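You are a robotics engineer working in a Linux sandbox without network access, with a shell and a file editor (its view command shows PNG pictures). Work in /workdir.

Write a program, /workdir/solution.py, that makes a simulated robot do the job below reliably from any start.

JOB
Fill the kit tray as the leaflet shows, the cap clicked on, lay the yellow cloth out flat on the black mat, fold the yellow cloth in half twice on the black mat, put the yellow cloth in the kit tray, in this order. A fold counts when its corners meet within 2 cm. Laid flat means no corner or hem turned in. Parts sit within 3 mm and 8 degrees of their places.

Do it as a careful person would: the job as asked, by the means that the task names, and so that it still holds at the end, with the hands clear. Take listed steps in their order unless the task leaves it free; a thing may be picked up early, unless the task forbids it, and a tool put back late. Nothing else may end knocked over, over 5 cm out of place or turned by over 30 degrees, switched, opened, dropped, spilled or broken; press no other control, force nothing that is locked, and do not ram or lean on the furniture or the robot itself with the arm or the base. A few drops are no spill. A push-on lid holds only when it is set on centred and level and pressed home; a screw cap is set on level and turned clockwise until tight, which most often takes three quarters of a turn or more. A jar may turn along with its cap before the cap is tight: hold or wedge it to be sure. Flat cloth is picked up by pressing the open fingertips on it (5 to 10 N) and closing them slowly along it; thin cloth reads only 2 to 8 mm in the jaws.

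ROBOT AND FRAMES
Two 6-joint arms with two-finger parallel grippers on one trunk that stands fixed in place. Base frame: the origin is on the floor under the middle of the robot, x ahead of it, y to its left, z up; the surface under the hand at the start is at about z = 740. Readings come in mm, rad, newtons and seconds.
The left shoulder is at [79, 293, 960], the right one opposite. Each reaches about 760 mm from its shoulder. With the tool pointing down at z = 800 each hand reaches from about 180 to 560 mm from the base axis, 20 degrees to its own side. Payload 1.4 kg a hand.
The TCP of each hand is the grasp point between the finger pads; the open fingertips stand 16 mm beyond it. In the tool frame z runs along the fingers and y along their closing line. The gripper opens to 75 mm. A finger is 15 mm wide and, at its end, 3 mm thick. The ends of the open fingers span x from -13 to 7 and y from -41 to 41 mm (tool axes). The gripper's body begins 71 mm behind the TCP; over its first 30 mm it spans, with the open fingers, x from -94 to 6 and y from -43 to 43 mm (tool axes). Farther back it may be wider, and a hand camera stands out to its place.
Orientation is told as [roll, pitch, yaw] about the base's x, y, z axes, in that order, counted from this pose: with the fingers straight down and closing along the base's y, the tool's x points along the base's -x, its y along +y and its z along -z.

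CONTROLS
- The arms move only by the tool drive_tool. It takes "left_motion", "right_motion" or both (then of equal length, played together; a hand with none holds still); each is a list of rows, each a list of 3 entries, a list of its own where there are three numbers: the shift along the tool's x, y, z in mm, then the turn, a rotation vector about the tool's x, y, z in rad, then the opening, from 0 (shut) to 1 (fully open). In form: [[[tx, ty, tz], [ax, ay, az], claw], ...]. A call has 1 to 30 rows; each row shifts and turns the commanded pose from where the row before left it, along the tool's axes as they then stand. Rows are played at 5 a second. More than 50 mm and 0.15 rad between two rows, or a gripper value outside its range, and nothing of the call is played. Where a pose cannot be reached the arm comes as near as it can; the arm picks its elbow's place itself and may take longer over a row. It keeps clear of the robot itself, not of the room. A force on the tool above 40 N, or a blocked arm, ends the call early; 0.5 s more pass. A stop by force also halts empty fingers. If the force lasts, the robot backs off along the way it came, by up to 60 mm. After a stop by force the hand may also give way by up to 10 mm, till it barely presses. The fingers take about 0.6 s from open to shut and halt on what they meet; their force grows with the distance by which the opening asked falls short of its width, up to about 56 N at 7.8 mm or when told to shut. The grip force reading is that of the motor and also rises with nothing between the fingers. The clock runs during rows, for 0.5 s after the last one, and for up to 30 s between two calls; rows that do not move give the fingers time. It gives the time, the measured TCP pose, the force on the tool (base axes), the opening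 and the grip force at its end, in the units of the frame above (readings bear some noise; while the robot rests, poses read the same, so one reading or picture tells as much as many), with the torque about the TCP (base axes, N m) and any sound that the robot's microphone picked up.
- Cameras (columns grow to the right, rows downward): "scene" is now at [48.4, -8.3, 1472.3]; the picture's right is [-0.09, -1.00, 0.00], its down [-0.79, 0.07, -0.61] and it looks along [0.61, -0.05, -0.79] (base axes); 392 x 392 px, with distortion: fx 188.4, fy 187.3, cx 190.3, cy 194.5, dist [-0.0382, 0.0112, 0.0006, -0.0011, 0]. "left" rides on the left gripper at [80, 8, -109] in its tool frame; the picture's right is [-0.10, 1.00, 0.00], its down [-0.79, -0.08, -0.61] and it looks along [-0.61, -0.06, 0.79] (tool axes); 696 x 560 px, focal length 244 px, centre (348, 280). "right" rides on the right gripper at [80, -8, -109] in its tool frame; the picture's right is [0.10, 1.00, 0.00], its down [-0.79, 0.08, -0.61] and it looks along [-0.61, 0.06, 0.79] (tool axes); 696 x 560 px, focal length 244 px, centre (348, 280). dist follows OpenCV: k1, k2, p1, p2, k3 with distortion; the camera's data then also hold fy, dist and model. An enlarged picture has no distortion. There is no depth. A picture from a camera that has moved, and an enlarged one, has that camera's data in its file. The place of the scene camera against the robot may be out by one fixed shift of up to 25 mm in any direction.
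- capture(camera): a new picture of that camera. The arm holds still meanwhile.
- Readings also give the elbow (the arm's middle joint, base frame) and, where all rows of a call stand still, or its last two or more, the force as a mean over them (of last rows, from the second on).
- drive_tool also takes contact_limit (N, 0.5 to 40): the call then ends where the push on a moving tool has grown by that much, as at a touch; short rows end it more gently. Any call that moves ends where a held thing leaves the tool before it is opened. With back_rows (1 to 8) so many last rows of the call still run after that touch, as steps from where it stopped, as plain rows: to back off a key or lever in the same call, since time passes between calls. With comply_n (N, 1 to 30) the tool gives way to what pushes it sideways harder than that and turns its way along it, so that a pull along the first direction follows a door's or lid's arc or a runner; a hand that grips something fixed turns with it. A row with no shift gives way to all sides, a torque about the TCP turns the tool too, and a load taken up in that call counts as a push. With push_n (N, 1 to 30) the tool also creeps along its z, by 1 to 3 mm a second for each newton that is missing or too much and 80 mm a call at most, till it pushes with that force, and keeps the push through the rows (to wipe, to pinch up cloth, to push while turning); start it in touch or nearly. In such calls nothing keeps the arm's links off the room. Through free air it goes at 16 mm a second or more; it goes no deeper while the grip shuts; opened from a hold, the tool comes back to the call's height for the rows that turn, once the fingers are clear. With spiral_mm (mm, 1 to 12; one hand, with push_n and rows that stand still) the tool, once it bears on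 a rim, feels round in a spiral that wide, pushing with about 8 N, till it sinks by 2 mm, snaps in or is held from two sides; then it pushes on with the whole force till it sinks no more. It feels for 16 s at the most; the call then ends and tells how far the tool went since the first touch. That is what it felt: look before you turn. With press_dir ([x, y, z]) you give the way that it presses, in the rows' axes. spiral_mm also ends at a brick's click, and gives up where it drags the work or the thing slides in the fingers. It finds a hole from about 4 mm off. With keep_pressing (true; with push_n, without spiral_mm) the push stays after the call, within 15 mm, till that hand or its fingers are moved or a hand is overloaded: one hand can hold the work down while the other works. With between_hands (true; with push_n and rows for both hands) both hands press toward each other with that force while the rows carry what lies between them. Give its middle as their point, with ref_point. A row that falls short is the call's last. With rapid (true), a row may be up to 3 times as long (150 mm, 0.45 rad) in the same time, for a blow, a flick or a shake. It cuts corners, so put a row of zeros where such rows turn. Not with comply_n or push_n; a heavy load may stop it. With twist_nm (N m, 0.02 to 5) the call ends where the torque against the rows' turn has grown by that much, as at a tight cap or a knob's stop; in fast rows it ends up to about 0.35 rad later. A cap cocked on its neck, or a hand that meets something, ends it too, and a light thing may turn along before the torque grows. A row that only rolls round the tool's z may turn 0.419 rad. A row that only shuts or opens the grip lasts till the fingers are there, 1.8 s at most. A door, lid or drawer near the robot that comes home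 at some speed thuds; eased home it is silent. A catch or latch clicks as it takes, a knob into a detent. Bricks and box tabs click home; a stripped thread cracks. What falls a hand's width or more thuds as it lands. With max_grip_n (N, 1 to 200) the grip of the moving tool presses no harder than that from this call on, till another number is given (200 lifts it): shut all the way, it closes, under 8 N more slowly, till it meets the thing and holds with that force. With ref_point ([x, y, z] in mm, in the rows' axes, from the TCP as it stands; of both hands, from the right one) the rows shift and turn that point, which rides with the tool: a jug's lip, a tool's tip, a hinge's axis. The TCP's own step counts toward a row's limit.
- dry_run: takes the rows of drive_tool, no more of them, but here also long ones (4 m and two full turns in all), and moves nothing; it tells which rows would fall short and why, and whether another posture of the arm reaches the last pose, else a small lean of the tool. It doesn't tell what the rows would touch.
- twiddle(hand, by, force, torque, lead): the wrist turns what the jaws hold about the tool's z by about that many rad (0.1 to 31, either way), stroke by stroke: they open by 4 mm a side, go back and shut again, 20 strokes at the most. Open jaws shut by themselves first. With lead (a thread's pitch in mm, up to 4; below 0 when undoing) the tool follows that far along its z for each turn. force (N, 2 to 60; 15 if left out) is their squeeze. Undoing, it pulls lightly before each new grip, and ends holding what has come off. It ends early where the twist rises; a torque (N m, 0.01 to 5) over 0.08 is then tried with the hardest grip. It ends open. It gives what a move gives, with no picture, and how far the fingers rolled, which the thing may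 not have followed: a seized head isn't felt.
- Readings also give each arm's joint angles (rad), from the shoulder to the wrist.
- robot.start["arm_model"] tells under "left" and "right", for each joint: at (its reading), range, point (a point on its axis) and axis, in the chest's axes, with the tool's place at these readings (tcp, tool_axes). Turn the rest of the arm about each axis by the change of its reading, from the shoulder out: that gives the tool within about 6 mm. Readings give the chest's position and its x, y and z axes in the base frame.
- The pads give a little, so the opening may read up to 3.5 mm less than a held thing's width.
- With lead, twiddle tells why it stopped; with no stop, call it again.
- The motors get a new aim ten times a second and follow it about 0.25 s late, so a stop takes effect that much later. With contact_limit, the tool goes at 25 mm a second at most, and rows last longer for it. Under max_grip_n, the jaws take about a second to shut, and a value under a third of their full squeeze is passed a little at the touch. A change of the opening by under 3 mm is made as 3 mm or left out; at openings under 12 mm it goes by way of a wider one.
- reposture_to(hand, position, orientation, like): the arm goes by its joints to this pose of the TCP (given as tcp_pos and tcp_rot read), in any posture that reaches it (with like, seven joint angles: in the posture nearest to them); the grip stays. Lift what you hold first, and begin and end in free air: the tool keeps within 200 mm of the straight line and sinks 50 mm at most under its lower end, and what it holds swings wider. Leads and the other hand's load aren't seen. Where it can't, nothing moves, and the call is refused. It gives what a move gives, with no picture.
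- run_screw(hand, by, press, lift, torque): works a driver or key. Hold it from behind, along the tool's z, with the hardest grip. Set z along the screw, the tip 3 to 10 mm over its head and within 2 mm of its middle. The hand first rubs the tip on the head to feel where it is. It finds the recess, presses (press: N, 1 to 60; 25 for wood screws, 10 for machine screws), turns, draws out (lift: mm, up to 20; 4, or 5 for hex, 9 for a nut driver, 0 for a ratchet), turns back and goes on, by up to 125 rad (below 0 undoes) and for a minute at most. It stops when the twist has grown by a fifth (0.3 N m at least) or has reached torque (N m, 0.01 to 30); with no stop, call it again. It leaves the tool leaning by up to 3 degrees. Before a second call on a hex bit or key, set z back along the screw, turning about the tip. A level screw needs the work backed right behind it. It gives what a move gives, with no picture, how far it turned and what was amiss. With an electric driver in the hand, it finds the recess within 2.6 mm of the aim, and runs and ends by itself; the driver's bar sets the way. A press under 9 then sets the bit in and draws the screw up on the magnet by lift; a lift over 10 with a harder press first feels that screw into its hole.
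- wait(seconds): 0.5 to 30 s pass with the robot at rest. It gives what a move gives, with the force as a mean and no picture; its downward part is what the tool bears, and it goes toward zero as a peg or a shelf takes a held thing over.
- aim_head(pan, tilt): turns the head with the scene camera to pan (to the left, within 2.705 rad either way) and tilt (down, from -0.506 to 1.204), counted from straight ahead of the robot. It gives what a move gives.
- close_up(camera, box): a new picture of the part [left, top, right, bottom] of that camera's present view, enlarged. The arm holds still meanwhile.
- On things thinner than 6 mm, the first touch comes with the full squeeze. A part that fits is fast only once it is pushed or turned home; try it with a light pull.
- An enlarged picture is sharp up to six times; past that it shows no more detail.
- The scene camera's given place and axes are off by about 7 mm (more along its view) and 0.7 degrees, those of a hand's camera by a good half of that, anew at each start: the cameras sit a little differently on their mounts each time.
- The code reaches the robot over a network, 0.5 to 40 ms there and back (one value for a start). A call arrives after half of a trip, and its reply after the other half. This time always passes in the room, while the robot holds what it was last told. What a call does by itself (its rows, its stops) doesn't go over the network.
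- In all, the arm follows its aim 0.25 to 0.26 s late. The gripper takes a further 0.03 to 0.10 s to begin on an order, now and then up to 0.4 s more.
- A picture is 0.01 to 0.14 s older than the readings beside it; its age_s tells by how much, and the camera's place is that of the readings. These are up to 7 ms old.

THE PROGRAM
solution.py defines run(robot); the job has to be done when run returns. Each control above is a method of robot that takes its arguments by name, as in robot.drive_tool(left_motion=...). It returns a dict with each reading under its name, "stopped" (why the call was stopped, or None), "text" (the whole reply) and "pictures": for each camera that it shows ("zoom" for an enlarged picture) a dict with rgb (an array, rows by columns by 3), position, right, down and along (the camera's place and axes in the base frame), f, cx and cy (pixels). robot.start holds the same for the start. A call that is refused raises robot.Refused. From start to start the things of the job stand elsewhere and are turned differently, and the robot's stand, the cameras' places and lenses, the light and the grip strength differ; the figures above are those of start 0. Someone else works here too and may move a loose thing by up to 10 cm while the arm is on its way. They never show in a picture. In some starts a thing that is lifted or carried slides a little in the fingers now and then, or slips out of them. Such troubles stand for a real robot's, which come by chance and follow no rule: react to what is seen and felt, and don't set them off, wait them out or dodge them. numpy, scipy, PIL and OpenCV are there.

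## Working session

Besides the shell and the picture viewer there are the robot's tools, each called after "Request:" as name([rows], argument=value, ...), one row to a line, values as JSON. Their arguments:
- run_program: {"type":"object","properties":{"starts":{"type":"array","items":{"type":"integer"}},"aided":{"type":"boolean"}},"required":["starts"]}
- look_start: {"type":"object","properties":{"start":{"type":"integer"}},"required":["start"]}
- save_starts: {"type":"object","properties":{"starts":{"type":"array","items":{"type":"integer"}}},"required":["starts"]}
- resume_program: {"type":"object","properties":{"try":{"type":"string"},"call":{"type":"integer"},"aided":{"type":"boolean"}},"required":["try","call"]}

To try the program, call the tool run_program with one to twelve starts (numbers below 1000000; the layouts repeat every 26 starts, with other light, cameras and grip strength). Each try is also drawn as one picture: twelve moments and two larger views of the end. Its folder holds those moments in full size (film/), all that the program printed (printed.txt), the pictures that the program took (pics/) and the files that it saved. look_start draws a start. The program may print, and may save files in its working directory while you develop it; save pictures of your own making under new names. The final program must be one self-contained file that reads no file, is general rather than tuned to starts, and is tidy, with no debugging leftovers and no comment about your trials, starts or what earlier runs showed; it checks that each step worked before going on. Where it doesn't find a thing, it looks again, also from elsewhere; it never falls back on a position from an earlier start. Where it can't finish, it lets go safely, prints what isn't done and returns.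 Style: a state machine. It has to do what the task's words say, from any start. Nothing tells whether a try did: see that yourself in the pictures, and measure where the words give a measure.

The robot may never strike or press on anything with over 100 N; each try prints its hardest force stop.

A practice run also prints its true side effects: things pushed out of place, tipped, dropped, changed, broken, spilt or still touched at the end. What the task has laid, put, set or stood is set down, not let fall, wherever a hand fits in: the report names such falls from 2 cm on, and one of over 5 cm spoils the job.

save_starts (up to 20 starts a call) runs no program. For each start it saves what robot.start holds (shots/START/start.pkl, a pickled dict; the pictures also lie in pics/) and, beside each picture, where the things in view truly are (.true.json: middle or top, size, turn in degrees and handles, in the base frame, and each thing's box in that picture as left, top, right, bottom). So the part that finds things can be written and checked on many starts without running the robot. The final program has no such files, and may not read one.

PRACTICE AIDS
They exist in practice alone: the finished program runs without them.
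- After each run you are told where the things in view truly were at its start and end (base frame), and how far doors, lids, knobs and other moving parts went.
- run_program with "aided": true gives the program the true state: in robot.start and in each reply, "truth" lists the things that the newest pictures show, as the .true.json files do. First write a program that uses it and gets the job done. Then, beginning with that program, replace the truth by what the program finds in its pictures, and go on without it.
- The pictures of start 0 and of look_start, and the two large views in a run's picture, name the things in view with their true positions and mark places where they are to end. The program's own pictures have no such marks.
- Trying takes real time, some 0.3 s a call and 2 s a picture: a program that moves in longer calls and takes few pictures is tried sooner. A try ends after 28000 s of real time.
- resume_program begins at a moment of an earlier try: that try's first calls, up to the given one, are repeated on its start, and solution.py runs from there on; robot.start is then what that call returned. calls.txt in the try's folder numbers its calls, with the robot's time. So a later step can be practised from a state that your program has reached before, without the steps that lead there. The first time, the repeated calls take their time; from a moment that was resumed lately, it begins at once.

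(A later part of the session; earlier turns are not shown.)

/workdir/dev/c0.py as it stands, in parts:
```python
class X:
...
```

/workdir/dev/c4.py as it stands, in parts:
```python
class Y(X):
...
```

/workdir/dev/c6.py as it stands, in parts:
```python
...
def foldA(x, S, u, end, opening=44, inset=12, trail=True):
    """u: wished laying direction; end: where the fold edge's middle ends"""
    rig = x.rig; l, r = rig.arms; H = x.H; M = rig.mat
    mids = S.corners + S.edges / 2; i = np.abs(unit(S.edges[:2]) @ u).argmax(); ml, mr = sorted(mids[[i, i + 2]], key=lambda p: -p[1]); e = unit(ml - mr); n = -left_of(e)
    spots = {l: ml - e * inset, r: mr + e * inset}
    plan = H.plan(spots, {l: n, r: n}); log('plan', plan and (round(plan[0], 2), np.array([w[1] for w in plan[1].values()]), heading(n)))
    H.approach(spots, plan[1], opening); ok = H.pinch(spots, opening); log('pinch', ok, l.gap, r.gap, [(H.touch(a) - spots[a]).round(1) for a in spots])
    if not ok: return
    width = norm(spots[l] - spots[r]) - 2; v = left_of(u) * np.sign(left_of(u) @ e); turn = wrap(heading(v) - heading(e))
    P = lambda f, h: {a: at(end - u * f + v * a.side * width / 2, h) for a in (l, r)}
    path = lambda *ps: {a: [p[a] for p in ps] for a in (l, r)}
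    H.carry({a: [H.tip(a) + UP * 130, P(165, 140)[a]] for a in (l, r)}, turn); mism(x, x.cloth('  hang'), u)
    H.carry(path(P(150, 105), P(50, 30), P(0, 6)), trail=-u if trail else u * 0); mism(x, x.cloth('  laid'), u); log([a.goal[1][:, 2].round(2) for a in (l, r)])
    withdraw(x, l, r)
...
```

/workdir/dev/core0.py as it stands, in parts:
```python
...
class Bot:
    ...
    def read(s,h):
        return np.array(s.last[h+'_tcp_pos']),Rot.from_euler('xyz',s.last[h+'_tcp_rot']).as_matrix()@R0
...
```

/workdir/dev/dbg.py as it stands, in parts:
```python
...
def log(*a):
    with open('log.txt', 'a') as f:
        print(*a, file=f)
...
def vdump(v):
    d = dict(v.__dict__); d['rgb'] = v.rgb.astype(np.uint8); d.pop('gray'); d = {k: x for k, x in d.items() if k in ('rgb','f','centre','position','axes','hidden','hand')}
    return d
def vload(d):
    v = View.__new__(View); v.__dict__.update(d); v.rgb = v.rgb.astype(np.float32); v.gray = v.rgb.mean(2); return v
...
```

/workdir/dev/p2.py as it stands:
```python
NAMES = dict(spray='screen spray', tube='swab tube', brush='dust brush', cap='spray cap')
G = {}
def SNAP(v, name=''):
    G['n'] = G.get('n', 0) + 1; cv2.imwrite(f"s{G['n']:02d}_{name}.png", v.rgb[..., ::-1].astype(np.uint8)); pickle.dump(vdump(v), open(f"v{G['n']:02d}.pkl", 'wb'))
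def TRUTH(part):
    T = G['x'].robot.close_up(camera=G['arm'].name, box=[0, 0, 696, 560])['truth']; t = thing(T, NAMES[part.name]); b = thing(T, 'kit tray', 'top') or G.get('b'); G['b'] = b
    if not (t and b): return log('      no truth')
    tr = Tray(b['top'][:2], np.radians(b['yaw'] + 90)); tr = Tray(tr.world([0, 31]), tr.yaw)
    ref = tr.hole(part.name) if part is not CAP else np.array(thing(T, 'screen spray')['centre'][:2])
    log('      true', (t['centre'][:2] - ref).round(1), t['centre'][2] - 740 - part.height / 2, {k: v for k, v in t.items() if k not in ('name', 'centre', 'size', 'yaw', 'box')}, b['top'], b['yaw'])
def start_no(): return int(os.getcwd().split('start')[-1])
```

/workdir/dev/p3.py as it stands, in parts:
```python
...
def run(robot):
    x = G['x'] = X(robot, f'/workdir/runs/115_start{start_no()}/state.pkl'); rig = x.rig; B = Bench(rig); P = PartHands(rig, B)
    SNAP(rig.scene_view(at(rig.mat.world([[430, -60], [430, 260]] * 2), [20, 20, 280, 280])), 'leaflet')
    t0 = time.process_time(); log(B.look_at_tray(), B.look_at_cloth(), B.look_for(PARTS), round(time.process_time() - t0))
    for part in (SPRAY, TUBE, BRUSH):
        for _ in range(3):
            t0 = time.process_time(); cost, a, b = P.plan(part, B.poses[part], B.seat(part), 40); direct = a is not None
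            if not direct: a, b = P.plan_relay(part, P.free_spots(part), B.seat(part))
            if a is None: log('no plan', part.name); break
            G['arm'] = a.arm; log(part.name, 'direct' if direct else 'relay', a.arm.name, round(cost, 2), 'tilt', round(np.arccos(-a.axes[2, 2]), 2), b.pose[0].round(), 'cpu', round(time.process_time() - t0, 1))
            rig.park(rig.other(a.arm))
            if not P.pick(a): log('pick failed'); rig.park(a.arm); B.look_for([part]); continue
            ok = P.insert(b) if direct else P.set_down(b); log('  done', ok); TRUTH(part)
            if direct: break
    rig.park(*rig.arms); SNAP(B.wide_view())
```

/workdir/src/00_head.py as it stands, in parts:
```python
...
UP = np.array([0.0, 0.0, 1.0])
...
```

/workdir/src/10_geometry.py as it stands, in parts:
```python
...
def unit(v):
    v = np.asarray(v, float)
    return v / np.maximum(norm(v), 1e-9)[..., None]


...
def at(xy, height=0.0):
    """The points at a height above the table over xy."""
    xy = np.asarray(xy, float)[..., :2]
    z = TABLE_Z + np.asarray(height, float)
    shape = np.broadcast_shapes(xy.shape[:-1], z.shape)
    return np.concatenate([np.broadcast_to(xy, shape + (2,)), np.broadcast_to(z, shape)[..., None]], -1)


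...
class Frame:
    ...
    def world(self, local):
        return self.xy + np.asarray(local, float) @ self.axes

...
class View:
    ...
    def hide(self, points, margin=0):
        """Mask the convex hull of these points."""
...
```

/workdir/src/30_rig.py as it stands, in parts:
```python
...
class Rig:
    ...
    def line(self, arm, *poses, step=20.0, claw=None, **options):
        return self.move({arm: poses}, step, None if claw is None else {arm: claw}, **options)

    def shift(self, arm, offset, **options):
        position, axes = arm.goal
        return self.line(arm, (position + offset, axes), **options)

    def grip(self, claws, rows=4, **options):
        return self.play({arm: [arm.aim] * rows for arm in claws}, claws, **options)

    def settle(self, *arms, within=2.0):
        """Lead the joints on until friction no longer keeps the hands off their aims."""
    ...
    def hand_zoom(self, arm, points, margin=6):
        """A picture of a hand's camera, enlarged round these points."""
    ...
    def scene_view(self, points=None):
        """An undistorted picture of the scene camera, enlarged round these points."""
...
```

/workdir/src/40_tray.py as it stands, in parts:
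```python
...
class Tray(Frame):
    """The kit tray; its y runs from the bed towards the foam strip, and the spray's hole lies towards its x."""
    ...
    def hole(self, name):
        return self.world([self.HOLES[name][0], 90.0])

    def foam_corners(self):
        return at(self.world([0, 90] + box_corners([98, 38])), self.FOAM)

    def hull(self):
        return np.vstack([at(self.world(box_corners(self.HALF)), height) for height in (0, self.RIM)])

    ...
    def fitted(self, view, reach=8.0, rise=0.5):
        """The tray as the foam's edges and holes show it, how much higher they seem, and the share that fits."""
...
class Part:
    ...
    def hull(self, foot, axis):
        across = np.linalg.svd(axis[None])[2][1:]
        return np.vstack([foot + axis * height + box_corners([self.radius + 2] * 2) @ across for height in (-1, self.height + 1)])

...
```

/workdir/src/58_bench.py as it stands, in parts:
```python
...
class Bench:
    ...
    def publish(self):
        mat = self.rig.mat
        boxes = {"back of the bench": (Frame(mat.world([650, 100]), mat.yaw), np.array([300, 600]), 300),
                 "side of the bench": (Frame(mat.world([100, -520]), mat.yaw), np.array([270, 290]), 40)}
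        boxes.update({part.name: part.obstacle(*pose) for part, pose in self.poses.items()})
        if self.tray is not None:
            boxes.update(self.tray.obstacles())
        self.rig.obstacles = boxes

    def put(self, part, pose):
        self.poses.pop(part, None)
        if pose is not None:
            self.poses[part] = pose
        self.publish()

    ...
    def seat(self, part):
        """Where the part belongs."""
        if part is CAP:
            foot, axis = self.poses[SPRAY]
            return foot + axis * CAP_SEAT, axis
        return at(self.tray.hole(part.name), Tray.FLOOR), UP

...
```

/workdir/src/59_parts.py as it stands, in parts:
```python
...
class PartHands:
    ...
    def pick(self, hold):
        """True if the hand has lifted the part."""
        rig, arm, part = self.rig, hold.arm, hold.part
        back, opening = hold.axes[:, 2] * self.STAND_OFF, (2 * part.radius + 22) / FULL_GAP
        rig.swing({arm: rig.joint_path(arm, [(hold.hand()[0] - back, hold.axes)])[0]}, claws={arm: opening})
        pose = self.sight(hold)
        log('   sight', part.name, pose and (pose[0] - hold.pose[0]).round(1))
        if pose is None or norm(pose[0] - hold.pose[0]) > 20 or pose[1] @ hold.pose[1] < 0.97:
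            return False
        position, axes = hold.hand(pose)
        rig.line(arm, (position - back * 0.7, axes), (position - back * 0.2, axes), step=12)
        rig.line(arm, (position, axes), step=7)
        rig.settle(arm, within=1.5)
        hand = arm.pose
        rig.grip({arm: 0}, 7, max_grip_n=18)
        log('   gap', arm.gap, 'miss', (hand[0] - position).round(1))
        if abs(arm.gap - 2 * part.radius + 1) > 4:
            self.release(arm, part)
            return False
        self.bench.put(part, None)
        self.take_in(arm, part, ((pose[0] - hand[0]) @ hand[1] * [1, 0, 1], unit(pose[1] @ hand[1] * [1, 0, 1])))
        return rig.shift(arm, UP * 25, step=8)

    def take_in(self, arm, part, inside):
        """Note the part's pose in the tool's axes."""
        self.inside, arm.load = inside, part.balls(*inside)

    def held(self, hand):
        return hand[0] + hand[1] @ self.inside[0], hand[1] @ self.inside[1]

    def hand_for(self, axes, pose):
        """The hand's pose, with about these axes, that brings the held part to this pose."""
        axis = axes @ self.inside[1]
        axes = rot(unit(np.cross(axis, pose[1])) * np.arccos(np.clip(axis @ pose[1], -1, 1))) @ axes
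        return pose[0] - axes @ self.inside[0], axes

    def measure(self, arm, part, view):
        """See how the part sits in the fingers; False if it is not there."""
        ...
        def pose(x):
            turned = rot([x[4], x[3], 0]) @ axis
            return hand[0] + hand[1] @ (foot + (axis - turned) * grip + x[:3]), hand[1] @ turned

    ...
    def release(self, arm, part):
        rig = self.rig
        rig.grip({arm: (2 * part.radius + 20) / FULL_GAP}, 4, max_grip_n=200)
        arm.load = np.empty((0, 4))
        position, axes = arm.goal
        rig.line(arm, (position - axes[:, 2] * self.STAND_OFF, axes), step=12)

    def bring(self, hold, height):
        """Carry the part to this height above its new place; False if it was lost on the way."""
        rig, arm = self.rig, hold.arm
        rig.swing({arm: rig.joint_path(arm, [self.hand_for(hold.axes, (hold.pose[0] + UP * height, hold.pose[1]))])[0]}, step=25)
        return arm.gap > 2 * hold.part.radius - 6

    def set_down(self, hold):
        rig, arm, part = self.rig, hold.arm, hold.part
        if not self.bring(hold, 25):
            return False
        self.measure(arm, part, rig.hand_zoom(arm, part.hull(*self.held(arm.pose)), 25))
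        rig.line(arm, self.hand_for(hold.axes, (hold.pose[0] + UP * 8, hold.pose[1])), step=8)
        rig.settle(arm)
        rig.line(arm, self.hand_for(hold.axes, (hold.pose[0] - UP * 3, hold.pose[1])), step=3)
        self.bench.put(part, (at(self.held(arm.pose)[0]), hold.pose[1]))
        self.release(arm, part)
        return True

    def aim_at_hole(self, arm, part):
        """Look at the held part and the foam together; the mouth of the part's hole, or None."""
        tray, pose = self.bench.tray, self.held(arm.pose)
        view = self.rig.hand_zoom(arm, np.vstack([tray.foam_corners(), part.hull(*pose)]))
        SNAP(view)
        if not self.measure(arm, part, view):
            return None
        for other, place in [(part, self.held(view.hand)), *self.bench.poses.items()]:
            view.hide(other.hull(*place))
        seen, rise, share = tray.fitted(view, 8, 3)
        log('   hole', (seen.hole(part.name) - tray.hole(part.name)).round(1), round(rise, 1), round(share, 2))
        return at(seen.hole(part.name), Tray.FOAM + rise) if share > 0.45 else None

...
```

```bash
cd /workdir; python3 - <<'E'
import re
s = open('src/59_parts.py').read()
a = s.index('    def aim_at_hole'); s = s[:a] + '''    def aim_at_hole(self, arm, part, touching):
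        """Look at the held part and at the foam; the mouth of the part's hole, or None."""
        rig, tray = self.rig, self.bench.tray
        view = rig.hand_zoom(arm, tray.foam_corners())
        close = rig.hand_zoom(arm, part.hull(*self.held(arm.pose)), 12)
        SNAP(view); SNAP(close, part.name)
        for other, place in [(part, self.held(view.hand)), *self.bench.poses.items()]:
            view.hide(other.hull(*place), 3)
        seen, rise, share = tray.fitted(view, 8, 3)
        log('   hole', (seen.hole(part.name) - tray.hole(part.name)).round(1), round(rise, 1), round(share, 2))
        if share < 0.4 or not self.measure(arm, part, close):
            return None
        mouth = at(seen.hole(part.name), Tray.FOAM + rise)
        foot, axis = self.held(close.hand)
        front = foot + unit((close.position - foot) * [1, 1, 0]) * part.radius
        ray = front - close.position
        pickle.dump(dict(part=part.name, foot=foot, axis=axis, mouth=mouth, tray=(seen.xy, seen.yaw), touching=touching, true=TRUTH(part)), open(f"m{G['n']:02d}.pkl", 'wb'))
        log('   seen', (foot - mouth).round(1), np.degrees(axis[:2]).round(1), 'by touch', (foot - mouth + ray * (mouth[2] - foot[2]) / ray[2]).round(1) if touching else '', 'ray', unit(ray))
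        if touching:
            foot = foot + ray * np.clip((mouth[2] - foot[2]) / ray[2], -0.03, 0.03)
            self.take_in(arm, part, ((foot - close.hand[0]) @ close.hand[1], self.inside[1]))
        return mouth

    def insert(self, hold):
        """Set the part lightly on the mouth of its hole, with a better aim each time, until it goes in."""
        rig, arm, part = self.rig, hold.arm, hold.part
        depth = Tray.FOAM - Tray.FLOOR
        if not self.bring(hold, depth + 14):
            return False
        allowance = np.zeros(3)
        for attempt in range(8):
            mouth = self.aim_at_hole(arm, part, attempt > 0)
            if mouth is None:
                return False
            if attempt:
                allowance += 0.7 * np.clip(mouth - self.held(arm.pose)[0], -4, 4) * [1, 1, 0] * (attempt > 1)
                rig.shift(arm, UP * 22, step=8)
            aim = mouth + allowance
            rig.line(arm, self.hand_for(hold.axes, (aim + UP * 14, UP)), step=8)
            rig.line(arm, self.hand_for(hold.axes, (aim + UP * 7, UP)), step=4)
            log('   above', (self.held(arm.pose)[0] - mouth).round(1), allowance)
            rig.line(arm, self.hand_for(hold.axes, (aim - UP * 13, UP)), step=4)
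            log('   entering', (self.held(arm.pose)[0] - mouth).round(1), arm.force)
            if self.held(arm.pose)[0][2] < mouth[2] - 6:
                break
        else:
            return False
        rig.line(arm, self.hand_for(hold.axes, (aim - UP * (depth + 1), UP)), step=4)
        log('   in', (self.held(arm.pose)[0] - mouth).round(1), arm.force); TRUTH(part)
        self.bench.put(part, self.bench.seat(part))
        self.release(arm, part)
        return True
'''
s = s.replace('''        rig.settle(arm, within=1.5)
        hand = arm.pose
        rig.grip({arm: 0}, 7, max_grip_n=18)
''', '''        rig.settle(arm, within=3)
        rig.grip({arm: 0}, 7, max_grip_n=30)
        hand = arm.pose
''').replace('''        rig.settle(arm)
        rig.line(arm, self.hand_for(hold.axes, (hold.pose[0] - UP * 3, hold.pose[1])), step=3)''', '''        rig.line(arm, self.hand_for(hold.axes, (hold.pose[0] - UP * 5, hold.pose[1])), step=3)''')
open('src/59_parts.py', 'w').write(s)
s = open('dev/p2.py').read()
s = s.replace("    log('      true',", "    d = np.r_[t['centre'][:2] - ref, t['centre'][2] - 740 - part.height / 2]\n    log('      true',").replace("def start_no", "    return d\ndef start_no").replace("G['x'].robot.close_up(camera=G['arm'].name, box=[0, 0, 696, 560])['truth']", "G['x'].robot.close_up(camera=G['arm'].name, box=[0, 0, 696, 560])['truth']").replace(", {k: v for k, v in t.items() if k not in ('name', 'centre', 'size', 'yaw', 'box')}, b['top']", ", t.get('tilt'), b['top'][:2]")
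open('dev/p2.py', 'w').write(s)
s = open('dev/p3.py').read()
s = s.replace("x = G['x'] = X(robot, f'/workdir/runs/115_start{start_no()}/state.pkl');", "x = G['x'] = Y(robot) if robot.start['clock'] < 1 else X(robot, f'/workdir/runs/115_start{start_no()}/state.pkl');").replace("    SNAP(rig.scene_view(at(rig.mat.world([[430, -60], [430, 260]] * 2), [20, 20, 280, 280])), 'leaflet')\n", "").replace("            if direct: break", "            if not ok: return\n            if direct: break")
open('dev/p3.py', 'w').write(s)
E
sed -n '1,8p' dev/c4.py > dev/y.py; ./b.sh dev/dbg.py dev/c0.py dev/y.py dev/p2.py dev/p3.py
```

```text
Sorry: IndentationError: expected an indented block after function definition on line 2232 (solution.py, line 2233)
```

Request:
run_program(starts=[14,17,25,1], aided=true)

```text
start 14: the program crashed; ended at 0 s after 0 calls; force stops 0; side effects: none; picture: runs/121_start14/film.png
truly, at the start (base frame, mm): screen spray middle [640.0, -219.0, 784.0], turned -47.0 degrees; dust brush middle [585.0, -173.0, 776.0], turned 101.0 degrees; swab tube middle [591.0, -88.0, 773.0], turned 122.0 degrees; spray cap middle [489.0, -113.0, 753.0], turned 57.0 degrees; yellow cloth middle [362.0, 198.0, 759.0], its own corners [[320.0, 298.0, 741.0], [368.0, 220.0, 741.0], [449.0, 172.0, 757.0], [278.0, 156.0, 741.0]], 30% lying open; black mat top [422.0, -135.0, 740.0], turned -90.0 degrees; kit tray top [545.0, 154.0, 744.0], turned -90.0 degrees; kit tray middle [545.0, 185.0, 755.0], turned -90.0 degrees; thumb nut middle [555.0, -355.0, 745.0], turned -90.0 degrees; thumb nut middle [607.0, -355.0, 745.0], turned -90.0 degrees; face plate middle [635.0, -470.0, 755.0], turned -90.0 degrees; panel rest middle [635.0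, -470.0, 746.0], turned -90.0 degrees
truly, at the end (base frame, mm): screen spray middle [640.0, -219.0, 784.0], turned -47.0 degrees; dust brush middle [585.0, -173.0, 776.0], turned 101.0 degrees; swab tube middle [591.0, -88.0, 773.0], turned 122.0 degrees; spray cap middle [489.0, -113.0, 753.0], turned 57.0 degrees; yellow cloth middle [362.0, 198.0, 759.0], its own corners [[320.0, 298.0, 741.0], [368.0, 220.0, 741.0], [449.0, 172.0, 757.0], [278.0, 156.0, 741.0]], 30% lying open; black mat top [422.0, -135.0, 740.0], turned -90.0 degrees; kit tray top [545.0, 154.0, 744.0], turned -90.0 degrees; kit tray middle [545.0, 185.0, 755.0], turned -90.0 degrees; thumb nut middle [555.0, -355.0, 745.0], turned -90.0 degrees; thumb nut middle [607.0, -355.0, 745.0], turned -90.0 degrees; face plate middle [635.0, -470.0, 755.0], turned -90.0 degrees; panel rest middle [635.0, -470.0, 746.0], turned -90.0 degrees
Traceback (most recent call last):
  File "solution.py", line 2233
    NAMES = dict(spray='screen spray', tube='swab tube', brush='dust brush', cap='spray cap')
    ^^^^^
IndentationError: expected an indented block after function definition on line 2232

start 17: the program crashed; ended at 0 s after 0 calls; force stops 0; side effects: none; picture: runs/121_start17/film.png
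truly, at the start (base frame, mm): screen spray middle [667.0, 347.0, 784.0], turned -114.0 degrees; dust brush middle [595.0, 169.0, 776.0], turned -62.0 degrees; swab tube middle [460.0, -7.0, 773.0], turned -99.0 degrees; spray cap middle [569.0, 325.0, 753.0], turned -84.0 degrees; yellow cloth middle [308.0, 519.0, 759.0], its own corners [[339.0, 642.0, 743.0], [315.0, 533.0, 741.0], [382.0, 456.0, 741.0], [211.0, 513.0, 741.0]], 31% lying open; black mat top [372.0, 215.0, 740.0], turned -90.0 degrees; kit tray top [495.0, 504.0, 744.0], turned -90.0 degrees; keyboard unit middle [522.0, -447.0, 745.0], turned -88.0 degrees; terminal case middle [585.0, -295.0, 766.0], turned -90.0 degrees; display unit middle [612.0, -447.0, 744.0], turned -92.0 degrees; cell cradle middle [535.0, -570.0, 744.0], turned -90.0 degrees; kit tray middle [495.0, 535.0, 755.0], turned -90.0 degrees; face plate middle [585.0, -120.0, 755.0], turned -90.0 degrees; panel rest middle [585.0, -120.0, 746.0], turned -90.0 degrees; thumb nut middle [505.0, -5.0, 745.0], turned -90.0 degrees
truly, at the end (base frame, mm): screen spray middle [667.0, 347.0, 784.0], turned -114.0 degrees; dust brush middle [595.0, 169.0, 776.0], turned -62.0 degrees; swab tube middle [460.0, -7.0, 773.0], turned -99.0 degrees; spray cap middle [569.0, 325.0, 753.0], turned -84.0 degrees; yellow cloth middle [308.0, 519.0, 759.0], its own corners [[339.0, 642.0, 743.0], [315.0, 533.0, 741.0], [382.0, 456.0, 741.0], [211.0, 513.0, 741.0]], 31% lying open; black mat top [372.0, 215.0, 740.0], turned -90.0 degrees; kit tray top [495.0, 504.0, 744.0], turned -90.0 degrees; keyboard unit middle [522.0, -447.0, 745.0], turned -88.0 degrees; terminal case middle [585.0, -295.0, 766.0], turned -90.0 degrees; display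 unit middle [612.0, -447.0, 744.0], turned -92.0 degrees; cell cradle middle [535.0, -570.0, 744.0], turned -90.0 degrees; kit tray middle [495.0, 535.0, 755.0], turned -90.0 degrees; face plate middle [585.0, -120.0, 755.0], turned -90.0 degrees; panel rest middle [585.0, -120.0, 746.0], turned -90.0 degrees; thumb nut middle [505.0, -5.0, 745.0], turned -90.0 degrees
Traceback (most recent call last):
  File "solution.py", line 2233
    NAMES = dict(spray='screen spray', tube='swab tube', brush='dust brush', cap='spray cap')
    ^^^^^
IndentationError: expected an indented block after function definition on line 2232

start 25: the program crashed; ended at 0 s after 0 calls; force stops 0; side effects: none; picture: runs/121_start25/film.png
truly, at the start (base frame, mm): screen spray middle [405.0, -93.0, 784.0], turned -49.0 degrees; dust brush middle [409.0, -242.0, 776.0], turned 34.0 degrees; swab tube middle [396.0, -345.0, 773.0], turned 160.0 degrees; spray cap middle [625.0, -222.0, 753.0], turned -60.0 degrees; yellow cloth middle [490.0, 186.0, 756.0], its own corners [[579.0, 260.0, 742.0], [522.0, 176.0, 741.0], [499.0, 85.0, 741.0], [429.0, 244.0, 710.0]], 32% lying open; black mat top [344.0, -111.0, 740.0], turned -135.0 degrees; kit tray top [620.0, -12.0, 744.0], turned 46.0 degrees; face plate middle [258.0, -499.0, 755.0], turned -135.0 degrees; panel rest middle [258.0, -499.0, 746.0], turned -135.0 degrees; thumb nut middle [320.0, -397.0, 745.0], turned -135.0 degrees; thumb nut middle [356.0, -434.0, 745.0], turned -135.0 degrees; thumb nut middle [283.0, -361.0, 745.0], turned -135.0 degrees; thumb nut middle [393.0, -471.0, 745.0], turned -135.0 degrees; encoder knob middle [332.0, -615.0, 747.0], turned -135.0 degrees; terminal case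 middle [134.0, -622.0, 766.0], turned -135.0 degrees; kit tray middle [599.0, -35.0, 755.0], turned 46.0 degrees
truly, at the end (base frame, mm): screen spray middle [405.0, -93.0, 784.0], turned -49.0 degrees; dust brush middle [409.0, -242.0, 776.0], turned 34.0 degrees; swab tube middle [396.0, -345.0, 773.0], turned 160.0 degrees; spray cap middle [625.0, -222.0, 753.0], turned -60.0 degrees; yellow cloth middle [490.0, 186.0, 756.0], its own corners [[579.0, 260.0, 742.0], [522.0, 176.0, 741.0], [499.0, 85.0, 741.0], [429.0, 244.0, 710.0]], 32% lying open; black mat top [344.0, -111.0, 740.0], turned -135.0 degrees; kit tray top [620.0, -12.0, 744.0], turned 46.0 degrees; face plate middle [258.0, -499.0, 755.0], turned -135.0 degrees; panel rest middle [258.0, -499.0, 746.0], turned -135.0 degrees; thumb nut middle [320.0, -397.0, 745.0], turned -135.0 degrees; thumb nut middle [356.0, -434.0, 745.0], turned -135.0 degrees; thumb nut middle [283.0, -361.0, 745.0], turned -135.0 degrees; thumb nut middle [393.0, -471.0, 745.0], turned -135.0 degrees; encoder knob middle [332.0, -615.0, 747.0], turned -135.0 degrees; terminal case middle [134.0, -622.0, 766.0], turned -135.0 degrees; kit tray middle [599.0, -35.0, 755.0], turned 46.0 degrees
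Traceback (most recent call last):
  File "solution.py", line 2233
    NAMES = dict(spray='screen spray', tube='swab tube', brush='dust brush', cap='spray cap')
    ^^^^^
IndentationError: expected an indented block after function definition on line 2232

start 1: the program crashed; ended at 0 s after 0 calls; force stops 0; side effects: none; picture: runs/121_start1/film.png
truly, at the start (base frame, mm): screen spray middle [452.0, 51.0, 784.0], turned -21.0 degrees; dust brush middle [631.0, -18.0, 776.0], turned -145.0 degrees; swab tube middle [613.0, 40.0, 773.0], turned 82.0 degrees; spray cap middle [372.0, 131.0, 753.0], turned -147.0 degrees; yellow cloth middle [282.0, 377.0, 756.0], its own corners [[271.0, 496.0, 742.0], [249.0, 396.0, 741.0], [366.0, 311.0, 741.0], [185.0, 366.0, 738.0]], 33% lying open; black mat top [372.0, 65.0, 740.0], turned -90.0 degrees; kit tray top [495.0, 354.0, 744.0], turned -90.0 degrees; thumb nut middle [505.0, -155.0, 745.0], turned -90.0 degrees; face plate middle [585.0, -270.0, 755.0], turned -90.0 degrees; kit tray middle [495.0, 385.0, 755.0], turned -90.0 degrees; terminal case middle [585.0, -445.0, 766.0], turned -90.0 degrees; panel rest middle [585.0, -270.0, 746.0], turned -90.0 degrees; thumb nut middle [557.0, -155.0, 745.0], turned -90.0 degrees; keyboard unit middle [522.0, -597.0, 745.0], turned -88.0 degrees; thumb nut middle [609.0, -155.0, 745.0], turned -90.0 degrees; display unit middle [612.0, -597.0, 744.0], turned -92.0 degrees
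truly, at the end (base frame, mm): screen spray middle [452.0, 51.0, 784.0], turned -21.0 degrees; dust brush middle [631.0, -18.0, 776.0], turned -145.0 degrees; swab tube middle [613.0, 40.0, 773.0], turned 82.0 degrees; spray cap middle [372.0, 131.0, 753.0], turned -147.0 degrees; yellow cloth middle [282.0, 377.0, 756.0], its own corners [[271.0, 496.0, 742.0], [249.0, 396.0, 741.0], [366.0, 311.0, 741.0], [185.0, 366.0, 738.0]], 33% lying open; black mat top [372.0, 65.0, 740.0], turned -90.0 degrees; kit tray top [495.0, 354.0, 744.0], turned -90.0 degrees; thumb nut middle [505.0, -155.0, 745.0], turned -90.0 degrees; face plate middle [585.0, -270.0, 755.0], turned -90.0 degrees; kit tray middle [495.0, 385.0, 755.0], turned -90.0 degrees; terminal case middle [585.0, -445.0, 766.0], turned -90.0 degrees; panel rest middle [585.0, -270.0, 746.0], turned -90.0 degrees; thumb nut middle [557.0, -155.0, 745.0], turned -90.0 degrees; keyboard unit middle [522.0, -597.0, 745.0], turned -88.0 degrees; thumb nut middle [609.0, -155.0, 745.0], turned -90.0 degrees; display unit middle [612.0, -597.0, 744.0], turned -92.0 degrees
Traceback (most recent call last):
  File "solution.py", line 2233
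    NAMES = dict(spray='screen spray', tube='swab tube', brush='dust brush', cap='spray cap')
    ^^^^^
IndentationError: expected an indented block after function definition on line 2232
```

```bash
cd /workdir; for d in $(ls -d runs/* | tail -4); do echo == $d; grep -v "in hand\|above\|hole" $d/log.txt | cut -c1-150; done
```

```text
== runs/121_start1
== runs/121_start14
== runs/121_start17
== runs/121_start25
grep: runs/121_start1/log.txt: No such file or directory
grep: runs/121_start14/log.txt: No such file or directory
grep: runs/121_start17/log.txt: No such file or directory
grep: runs/121_start25/log.txt: No such file or directory
```

```bash
cd /workdir; sed -n '1,7p' dev/c4.py > dev/y.py; tail -2 dev/y.py | cut -c1-80; sed -i 's/mat.world(\[100, -520\]), mat.yaw), np.array(\[270, 290\]), 40)/mat.world([100, -565]), mat.yaw), np.array([270, 300]), 45)/' src/58_bench.py; ./b.sh dev/dbg.py dev/c0.py dev/y.py dev/p2.py dev/p3.py && echo ok; python3 -m pyflakes solution.py 2>&1 | head
```

```text
            rig.locate_fingers(arm); s.views += rig.calibrate(arm); rig.park(arm
        s.T = robot.capture(camera='scene')['truth']; s.W = truth_frame(rig, s.T
ok
python3.13: No module named pyflakes
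```

Request:
run_program(starts=[14,17,25,1], aided=true)

```text
start 14: the program ran to its end; ended at 163 s after 116 calls; force stops 0; side effects: none; picture: runs/122_start14/film.png
truly, at the start (base frame, mm): screen spray middle [640.0, -219.0, 784.0], turned -47.0 degrees; dust brush middle [585.0, -173.0, 776.0], turned 101.0 degrees; swab tube middle [591.0, -88.0, 773.0], turned 122.0 degrees; spray cap middle [489.0, -113.0, 753.0], turned 57.0 degrees; yellow cloth middle [362.0, 198.0, 759.0], its own corners [[320.0, 298.0, 741.0], [368.0, 220.0, 741.0], [449.0, 172.0, 757.0], [278.0, 156.0, 741.0]], 30% lying open; black mat top [422.0, -135.0, 740.0], turned -90.0 degrees; kit tray top [545.0, 154.0, 744.0], turned -90.0 degrees; kit tray middle [545.0, 185.0, 755.0], turned -90.0 degrees; thumb nut middle [555.0, -355.0, 745.0], turned -90.0 degrees; thumb nut middle [607.0, -355.0, 745.0], turned -90.0 degrees; face plate middle [635.0, -470.0, 755.0], turned -90.0 degrees; panel rest middle [635.0, -470.0, 746.0], turned -90.0 degrees
truly, at the end (base frame, mm): screen spray middle [603.0, 277.0, 787.0], turned 96.0 degrees; dust brush middle [585.0, -173.0, 776.0], turned 101.0 degrees; swab tube middle [489.0, 278.0, 777.0], turned -148.0 degrees; spray cap middle [489.0, -113.0, 753.0], turned 57.0 degrees; yellow cloth middle [362.0, 198.0, 759.0], its own corners [[320.0, 298.0, 741.0], [368.0, 220.0, 741.0], [451.0, 169.0, 742.0], [278.0, 156.0, 741.0]], 30% lying open; black mat top [422.0, -135.0, 740.0], turned -90.0 degrees; kit tray top [547.0, 155.0, 744.0], turned -90.0 degrees; thumb nut middle [607.0, -355.0, 745.0], turned -90.0 degrees; thumb nut middle [555.0, -355.0, 745.0], turned -90.0 degrees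; thumb nut middle [659.0, -355.0, 745.0], turned -90.0 degrees; thumb nut middle [711.0, -355.0, 745.0], turned -90.0 degrees; face plate middle [635.0, -470.0, 755.0], turned -90.0 degrees; panel rest middle [635.0, -470.0, 746.0], turned -90.0 degrees; encoder knob middle [770.0, -440.0, 747.0], turned -90.0 degrees; care kit leaflet middle [855.0, 77.0, 873.0], turned -81.0 degrees; encoder knob middle [770.0, -500.0, 747.0], turned -90.0 degrees

start 17: the program ran to its end; ended at 176 s after 163 calls; force stops 0; side effects: care brush is still touched; picture: runs/122_start17/film.png
truly, at the start (base frame, mm): screen spray middle [667.0, 347.0, 784.0], turned -114.0 degrees; dust brush middle [595.0, 169.0, 776.0], turned -62.0 degrees; swab tube middle [460.0, -7.0, 773.0], turned -99.0 degrees; spray cap middle [569.0, 325.0, 753.0], turned -84.0 degrees; yellow cloth middle [308.0, 519.0, 759.0], its own corners [[339.0, 642.0, 743.0], [315.0, 533.0, 741.0], [382.0, 456.0, 741.0], [211.0, 513.0, 741.0]], 31% lying open; black mat top [372.0, 215.0, 740.0], turned -90.0 degrees; kit tray top [495.0, 504.0, 744.0], turned -90.0 degrees; keyboard unit middle [522.0, -447.0, 745.0], turned -88.0 degrees; terminal case middle [585.0, -295.0, 766.0], turned -90.0 degrees; display unit middle [612.0, -447.0, 744.0], turned -92.0 degrees; cell cradle middle [535.0, -570.0, 744.0], turned -90.0 degrees; kit tray middle [495.0, 535.0, 755.0], turned -90.0 degrees; face plate middle [585.0, -120.0, 755.0], turned -90.0 degrees; panel rest middle [585.0, -120.0, 746.0], turned -90.0 degrees; thumb nut middle [505.0, -5.0, 745.0], turned -90.0 degrees
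truly, at the end (base frame, mm): screen spray middle [545.0, 623.0, 787.0], turned -50.0 degrees; dust brush middle [484.0, 624.0, 803.0], turned -20.0 degrees; swab tube middle [431.0, 621.0, 777.0], turned 60.0 degrees; spray cap middle [569.0, 325.0, 753.0], turned -84.0 degrees; yellow cloth middle [308.0, 519.0, 759.0], its own corners [[339.0, 642.0, 743.0], [315.0, 533.0, 741.0], [382.0, 456.0, 741.0], [211.0, 513.0, 741.0]], 31% lying open; black mat top [372.0, 215.0, 740.0], turned -90.0 degrees; kit tray top [491.0, 501.0, 744.0], turned -89.0 degrees; kit tray middle [490.0, 532.0, 755.0], turned -89.0 degrees

start 25: the program ran to its end; ended at 146 s after 124 calls; force stops 0; side effects: none; picture: runs/122_start25/film.png
truly, at the start (base frame, mm): screen spray middle [405.0, -93.0, 784.0], turned -49.0 degrees; dust brush middle [409.0, -242.0, 776.0], turned 34.0 degrees; swab tube middle [396.0, -345.0, 773.0], turned 160.0 degrees; spray cap middle [625.0, -222.0, 753.0], turned -60.0 degrees; yellow cloth middle [490.0, 186.0, 756.0], its own corners [[579.0, 260.0, 742.0], [522.0, 176.0, 741.0], [499.0, 85.0, 741.0], [429.0, 244.0, 710.0]], 32% lying open; black mat top [344.0, -111.0, 740.0], turned -135.0 degrees; kit tray top [620.0, -12.0, 744.0], turned 46.0 degrees; face plate middle [258.0, -499.0, 755.0], turned -135.0 degrees; panel rest middle [258.0, -499.0, 746.0], turned -135.0 degrees; thumb nut middle [320.0, -397.0, 745.0], turned -135.0 degrees; thumb nut middle [356.0, -434.0, 745.0], turned -135.0 degrees; thumb nut middle [283.0, -361.0, 745.0], turned -135.0 degrees; thumb nut middle [393.0, -471.0, 745.0], turned -135.0 degrees; encoder knob middle [332.0, -615.0, 747.0], turned -135.0 degrees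; terminal case middle [134.0, -622.0, 766.0], turned -135.0 degrees; kit tray middle [599.0, -35.0, 755.0], turned 46.0 degrees
truly, at the end (base frame, mm): screen spray middle [494.0, -62.0, 787.0], turned -28.0 degrees; dust brush middle [537.0, -102.0, 780.0], turned 12.0 degrees; swab tube middle [576.0, -141.0, 777.0], turned -152.0 degrees; spray cap middle [625.0, -222.0, 753.0], turned -60.0 degrees; yellow cloth middle [490.0, 186.0, 756.0], its own corners [[579.0, 260.0, 742.0], [522.0, 176.0, 741.0], [499.0, 85.0, 741.0], [429.0, 244.0, 710.0]], 32% lying open; black mat top [344.0, -111.0, 740.0], turned -135.0 degrees; kit tray top [620.0, -12.0, 744.0], turned 46.0 degrees; face plate middle [258.0, -499.0, 755.0], turned -135.0 degrees; panel rest middle [258.0, -499.0, 746.0], turned -135.0 degrees; terminal case middle [134.0, -622.0, 766.0], turned -135.0 degrees; thumb nut middle [283.0, -361.0, 745.0], turned -135.0 degrees; thumb nut middle [320.0, -397.0, 745.0], turned -135.0 degrees; thumb nut middle [356.0, -434.0, 745.0], turned -135.0 degrees; encoder knob middle [332.0, -615.0, 747.0], turned -135.0 degrees; encoder knob middle [375.0, -573.0, 747.0], turned -135.0 degrees; thumb nut middle [393.0, -471.0, 745.0], turned -135.0 degrees

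start 1: the program ran to its end; ended at 148 s after 123 calls; force stops 0; side effects: care brush is still touched; picture: runs/122_start1/film.png
truly, at the start (base frame, mm): screen spray middle [452.0, 51.0, 784.0], turned -21.0 degrees; dust brush middle [631.0, -18.0, 776.0], turned -145.0 degrees; swab tube middle [613.0, 40.0, 773.0], turned 82.0 degrees; spray cap middle [372.0, 131.0, 753.0], turned -147.0 degrees; yellow cloth middle [282.0, 377.0, 756.0], its own corners [[271.0, 496.0, 742.0], [249.0, 396.0, 741.0], [366.0, 311.0, 741.0], [185.0, 366.0, 738.0]], 33% lying open; black mat top [372.0, 65.0, 740.0], turned -90.0 degrees; kit tray top [495.0, 354.0, 744.0], turned -90.0 degrees; thumb nut middle [505.0, -155.0, 745.0], turned -90.0 degrees; face plate middle [585.0, -270.0, 755.0], turned -90.0 degrees; kit tray middle [495.0, 385.0, 755.0], turned -90.0 degrees; terminal case middle [585.0, -445.0, 766.0], turned -90.0 degrees; panel rest middle [585.0, -270.0, 746.0], turned -90.0 degrees; thumb nut middle [557.0, -155.0, 745.0], turned -90.0 degrees; keyboard unit middle [522.0, -597.0, 745.0], turned -88.0 degrees; thumb nut middle [609.0, -155.0, 745.0], turned -90.0 degrees; display unit middle [612.0, -597.0, 744.0], turned -92.0 degrees
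truly, at the end (base frame, mm): screen spray middle [559.0, 482.0, 787.0], turned 74.0 degrees; dust brush middle [488.0, 472.0, 817.0], turned -119.0 degrees; swab tube middle [445.0, 483.0, 777.0], turned -176.0 degrees; spray cap middle [372.0, 131.0, 753.0], turned -147.0 degrees; yellow cloth middle [282.0, 377.0, 756.0], its own corners [[271.0, 496.0, 742.0], [249.0, 396.0, 741.0], [366.0, 311.0, 741.0], [185.0, 366.0, 738.0]], 33% lying open; black mat top [372.0, 65.0, 740.0], turned -90.0 degrees; kit tray top [502.0, 361.0, 744.0], turned -90.0 degrees; kit tray middle [503.0, 392.0, 755.0], turned -90.0 degrees
```

```bash
cd /workdir; for d in $(ls -d runs/* | tail -4); do echo == $d; grep -v "in hand\|above\|hole" $d/log.txt | cut -c1-150| sed 's/  */ /g'; done
```

```text
== runs/122_start1
True True [] 1
spray direct left 0.44 tilt 0.5 [572. 459. 744.] cpu 0.0
 sight spray [ 0.5 -2. 0.1]
 gap 30.9 miss [ 0.8 -1.1 0.1]
 true [-3. -5.] 41.5 0 [495.0, 354.0] -90.0
 seen [-0.7 -6.1 12.5] [-0.6 -0.6] by touch ray [ 0.36 0.61 -0.7 ]
 entering [ 1.5 -0.7 -1.9] [5.4 0.3 6. ]
 true [ 0. -2.] 26.5 1 [495.0, 354.0] -90.0
 seen [ 1.4 -4.1 0. ] [-1.1 -1.4] by touch [ 1.4 -4.1 0. ] ray [ 0.36 0.61 -0.71]
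 entering [ 2.1 1. -1.7] [4.5 1.2 1.8]
 true [1. 3.] 20.5 3 [495.0, 354.0] -90.0
 seen [-0.3 -2. -0.4] [-0.4 0.5] by touch [-0.5 -2.3 0. ] ray [ 0.35 0.59 -0.73]
 entering [ -3.4 -0.7 -15. ] [4.5 1. 0.8]
 in [ -2. 0.2 -19.2] [-2.3 -1. 3.7]
 true [3.1 3.1] 4.5 4 [494.0, 355.0] -89.0
 done True
 true [1.1 0.1] 3.5 0 [494.0, 355.0] -89.0
tube direct left 0.69 tilt 0.7 [460. 458. 744.] cpu 0.0
 sight tube [-1.4 -1.6 0.5]
 gap 25.0 miss [-0.2 1.9 0.6]
 true [ 1.6 -4. ] 40.0 0 [494.0, 355.0] -89.0
 seen [ 1.1 -10.8 18.4] [-2.2 -6.1] by touch ray [ 0.36 0.76 -0.55]
 entering [11.9 8.2 5.9] [ 0.7 -0.7 8.1]
 true [-1.6 7. ] 28.0 4 [503.0, 362.0] -91.0
 seen [0.8 5. 3.6] [-2.8 -2.7] by touch [2.9 9.3 0. ] ray [ 0.36 0.72 -0.6 ]
 entering [ 1.6 2.1 -13.3] [-0.2 0.1 2.3]
 in [ 1.9 1.5 -19.1] [-2. 0.4 4.9]
 true [1.5 4. ] 7.0 7 [502.0, 361.0] -90.0
 done True
 true [0.5 1. ] 4.0 0 [502.0, 361.0] -90.0
brush direct left 1.02 tilt 0.9 [514. 459. 744.] cpu 0.0
 sight brush [ 0. -2.8 -0.4]
 gap 20.2 miss [-0.2 1.2 -0.2]
 done False
 true [-11. -10.] 41.0 0 [502.0, 361.0] -90.0
== runs/122_start14
True True [] 1
spray relay right inf tilt 0.5 [460. -12. 740.] cpu 1.1
 sight spray [0.7 0.1 0.1]
 gap 30.9 miss [-1.1 -0.4 -3.6]
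 done True
 true [-137. -311.] 0.5 0 [545.0, 154.0] -90.0
spray direct left 0.51 tilt 0.5 [596. 300. 744.] cpu 0.0
 sight spray [-0.3 -3.3 0. ]
 gap 30.7 miss [ 2.5 -1.9 1.7]
 true [-3. -5.] 44.5 0 [545.0, 154.0] -90.0
 seen [-3. -6.6 18.1] [-0.6 -1.1] by touch ray [ 0.42 0.54 -0.73]
 entering [ 0.1 -1.1 -12.1] [0.1 0. 1.1]
 in [ 0.4 -1.1 -22.2] [ 6.9 -0.2 2.5]
 true [1. 2.] 4.5 1 [545.0, 154.0] -90.0
 done True
 true [0. 1.] 3.5 0 [545.0, 154.0] -90.0
tube direct left 0.74 tilt 0.8 [484. 299. 744.] cpu 0.0
 sight tube [-1.8 -1.5 0.5]
 gap 24.8 miss [ 0.5 -1.4 2.4]
 true [-2.5 -6. ] 43.0 1 [545.0, 154.0] -90.0
 seen [ -1.9 -10.2 18.9] [-3.6 -4.6] by touch ray [ 0.53 0.68 -0.52]
 entering [2.4 0.9 1.8] [-2.1 -1.5 9. ]
 true [1.5 5. ] 27.0 5 [547.0, 155.0] -90.0
 seen [ 0.1 -0.2 3.5] [-1.6 -1.7] by touch [3.1 3.5 0. ] ray [ 0.5 0.63 -0.59]
 entering [ 0.8 -0.3 -12.1] [ 0.2 -0.6 1.4]
 in [ 1.3 -0.4 -16.4] [-2.7 -0.6 8.2]
 true [1.5 4. ] 9.0 7 [547.0, 155.0] -90.0
 done True
 true [-0.5 2. ] 4.0 0 [547.0, 155.0] -90.0
brush direct left 1.46 tilt 1.0 [538. 300. 744.] cpu 0.0
 sight brush [-0.1 -7.2 -0.3]
CRASH pick
 rig.line(arm, (position, axes), step=7)
 ~~~~~~~~^^^^^^^^^^^^^^^^^^^^^^^^^^^^^^^
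 File "solution.py", line 657, in line
 return self.move({arm: poses}, step, None if claw is None else {arm: claw}, **options)
 ~~~~~~~~~^^^^^^^^^^^^^^^^^^^^^^^^^^^^^^^^^^^^^^^^^^^^^^^^^^^^^^^^^^^^^^^^^^^^^^
 File "solution.py", line 654, in move
 return self.play({arm: self.joint_path(arm, poses[arm]) for arm in goals}, claws, **options)
 ~~~~~~~~~~~~~~~^^^^^^^^^^^^^^^^^
 File "solution.py", line 639, in joint_path
 raise Trouble(f"the {arm.name} hand cannot reach {np.round(pose[0])}")
<run_path>.Trouble: the left hand cannot reach [ 584. -158. 785.]

== runs/122_start17
True True [] 1
spray direct left 0.6 tilt 0.7 [548. 639. 744.] cpu 0.0
 sight spray [-3.3 -0.7 -0.4]
 gap 30.8 miss [ 1.2 -0.5 0.5]
 true [ 1. -4.] 43.5 1 [495.0, 504.0] -90.0
 seen [ 1.3 -5.3 17.5] [-0.2 -1. ] by touch ray [ 0.34 0.73 -0.59]
 entering [ 1.4 -0.4 -12.7] [2.2 0. 1.3]
 in [ 0.9 -0.4 -22.8] [-3.1 -1.4 2. ]
 true [1. 1.] 4.5 2 [495.0, 504.0] -90.0
 done True
 true [0. 0.] 3.5 0 [495.0, 504.0] -90.0
tube direct left 0.48 tilt 0.4 [435. 638. 744.] cpu 0.0
 sight tube [-1.5 -4.5 -0. ]
 gap 25.0 miss [ 2. -0.8 1.6]
 true [ 2.5 -5. ] 47.0 1 [495.0, 504.0] -90.0
 seen [ 4.8 -8.6 23.9] [-1.1 -3.1] by touch ray [ 0.2 0.62 -0.76]
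 entering [2.9 2.2 3.3] [4.1 1.2 7.8]
 true [0.5 7. ] 27.0 2 [495.0, 504.0] -90.0
 seen [1.6 1.9 5. ] [-0.8 -1.3] by touch [2.9 5.6 0. ] ray [ 0.2 0.58 -0.79]
 entering [ 1.7 -0.5 -10.8] [-2.9 -3.1 1.7]
 in [ 2.2 -0.5 -20.6] [1.5 0.3 3.5]
 true [-0.5 3. ] 5.0 4 [495.0, 504.0] -90.0
 done True
 true [-0.5 1. ] 4.0 0 [495.0, 504.0] -90.0
brush direct left 0.53 tilt 0.5 [490. 638. 744.] cpu 0.0
 sight brush [-0.2 0.2 -0.2]
 gap 19.5 miss [ 2.8 -0.6 2.2]
 true [-4. -4.] 44.0 1 [495.0, 504.0] -90.0
 seen [ 1. -4.1 13.9] [0.6 0.6] by touch ray [ 0.65 0.27 -0.71]
 entering [ 5. 2.4 -5.5] [-2.3 -1. 1.7]
 true [-1. 1.] 24.0 2 [495.0, 504.0] -90.0
 seen [ 3.1 1.1 -3. ] [-2.9 -1.2] by touch [ 0. -0.2 0. ] ray [ 0.68 0.28 -0.68]
 entering [5.4 4.8 2.4] [0.2 1. 5.2]
 true [6. 9.] 27.0 1 [492.0, 503.0] -90.0
 seen [7.6 8.9 1.1] [-2.8 -1.7] by touch [8.6 9.3 0. ] ray [ 0.66 0.28 -0.7 ]
 entering [-2.7 0.2 -0.2] [2.6 1.9 7.4]
 true [-5. 1.] 27.0 3 [492.0, 503.0] -90.0
 seen [-4.1 -0.1 0.6] [-0.2 -0.1] by touch [-3.6 0.1 0. ] ray [ 0.63 0.26 -0.73]
 entering [ 2.5 1.1 -1. ] [1. 0.9 3.3]
 true [0. 2.] 26.0 2 [492.0, 503.0] -90.0
 seen [ 1.3 0.7 -0.5] [-0.7 -0.4] by touch [0.8 0.5 0. ] ray [ 0.64 0.26 -0.73]
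 entering [ 4.4 1.8 -0.6] [4.6 4.3 4.3]
 true [3.1 2.1] 25.0 8 [491.0, 502.0] -89.0
 seen [-1.5 -1.4 -0.1] [3.7 1.8] by touch [-1.6 -1.4 0. ] ray [ 0.63 0.25 -0.74]
 entering [1.4 1.4 0.6] [-2.5 -2.9 4. ]
 true [3.1 2.1] 27.0 3 [491.0, 501.0] -89.0
 seen [2.7 0.9 1. ] [-1.6 -0.7] by touch [ 3.7 1.4 -0. ] ray [ 0.69 0.29 -0.66]
 entering [-0.1 0.3 -0.3] [-6.7 -5.9 5.6]
 true [-2.9 2.1] 27.0 4 [491.0, 501.0] -89.0
 seen [-2.6 -0. 0.4] [-0.1 0.3] by touch [-2.2 0.1 0. ] ray [ 0.69 0.28 -0.67]
 entering [1. 0.7 0.2] [-4.6 -3.3 4.7]
 done False
 true [-1.9 2.1] 27.0 4 [491.0, 501.0] -89.0
== runs/122_start25
True True [] 1
spray direct right 0.38 tilt 0.3 [517. -52. 744.] cpu 0.0
 sight spray [-0.6 -0.4 0.2]
 gap 30.9 miss [ 0.2 -0.5 0.4]
 true [-3.4 0.8] 42.5 0 [620.0, -12.0] 46.0
 seen [-1. 2. 13.8] [-0.5 -0.8] by touch ray [ 0.31 0.46 -0.83]
 entering [ 0.5 0.1 -12.2] [0.8 0.6 1.4]
 in [ 0.5 0.1 -24.4] [0.7 0.4 1.7]
 true [-1.4 0.8] 4.5 1 [620.0, -13.0] 46.0
 done True
 true [-1.4 -0.2] 3.5 0 [620.0, -13.0] 46.0
tube direct right 0.41 tilt 0.4 [ 599. -128. 744.] cpu 0.0
 sight tube [ 0.9 -4.5 0. ]
 gap 24.8 miss [ 0.3 0.2 -0.1]
 true [-3.3 -0. ] 46.0 0 [620.0, -13.0] 46.0
 seen [-1.1 1.5 16.2] [-2.1 -1.8] by touch ray [ 0.45 0.45 -0.77]
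 entering [ 1.2 0.9 -8.9] [-0.3 0.5 1.5]
 in [ 0.7 0.7 -23.4] [ 0.2 -0.1 0.8]
 true [-0.3 -0. ] 6.0 3 [620.0, -12.0] 46.0
 done True
 true [-1.3 -2. ] 4.0 0 [620.0, -12.0] 46.0
brush direct right 0.6 tilt 0.3 [560. -91. 744.] cpu 0.0
 sight brush [ 1.6 -3.4 0.2]
 gap 19.3 miss [ 4.5 0.5 -0.4]
 true [-6.1 3.1] 45.0 0 [620.0, -12.0] 46.0
 seen [-0.9 3.2 13.5] [0.5 0. ] by touch ray [ 0.56 -0.07 -0.82]
 entering [ 0.2 0.2 -4.6] [4.1 2.3 6.1]
 true [-6.1 3.1] 27.0 1 [620.0, -12.0] 46.0
 seen [-2. 2.9 -1.5] [-1.4 0.1] by touch [-3.1 3. 0. ] ray [ 0.57 -0.07 -0.82]
 entering [ 0.5 -0.2 -12.8] [1.1 0.9 0.9]
 in [ 1. -0.3 -22.3] [5.1 3.4 4.1]
 true [-1.1 -0.9] 4.0 0 [620.0, -12.0] 46.0
 done True
 true [-1.1 -0.9] 4.0 0 [620.0, -12.0] 46.0
```

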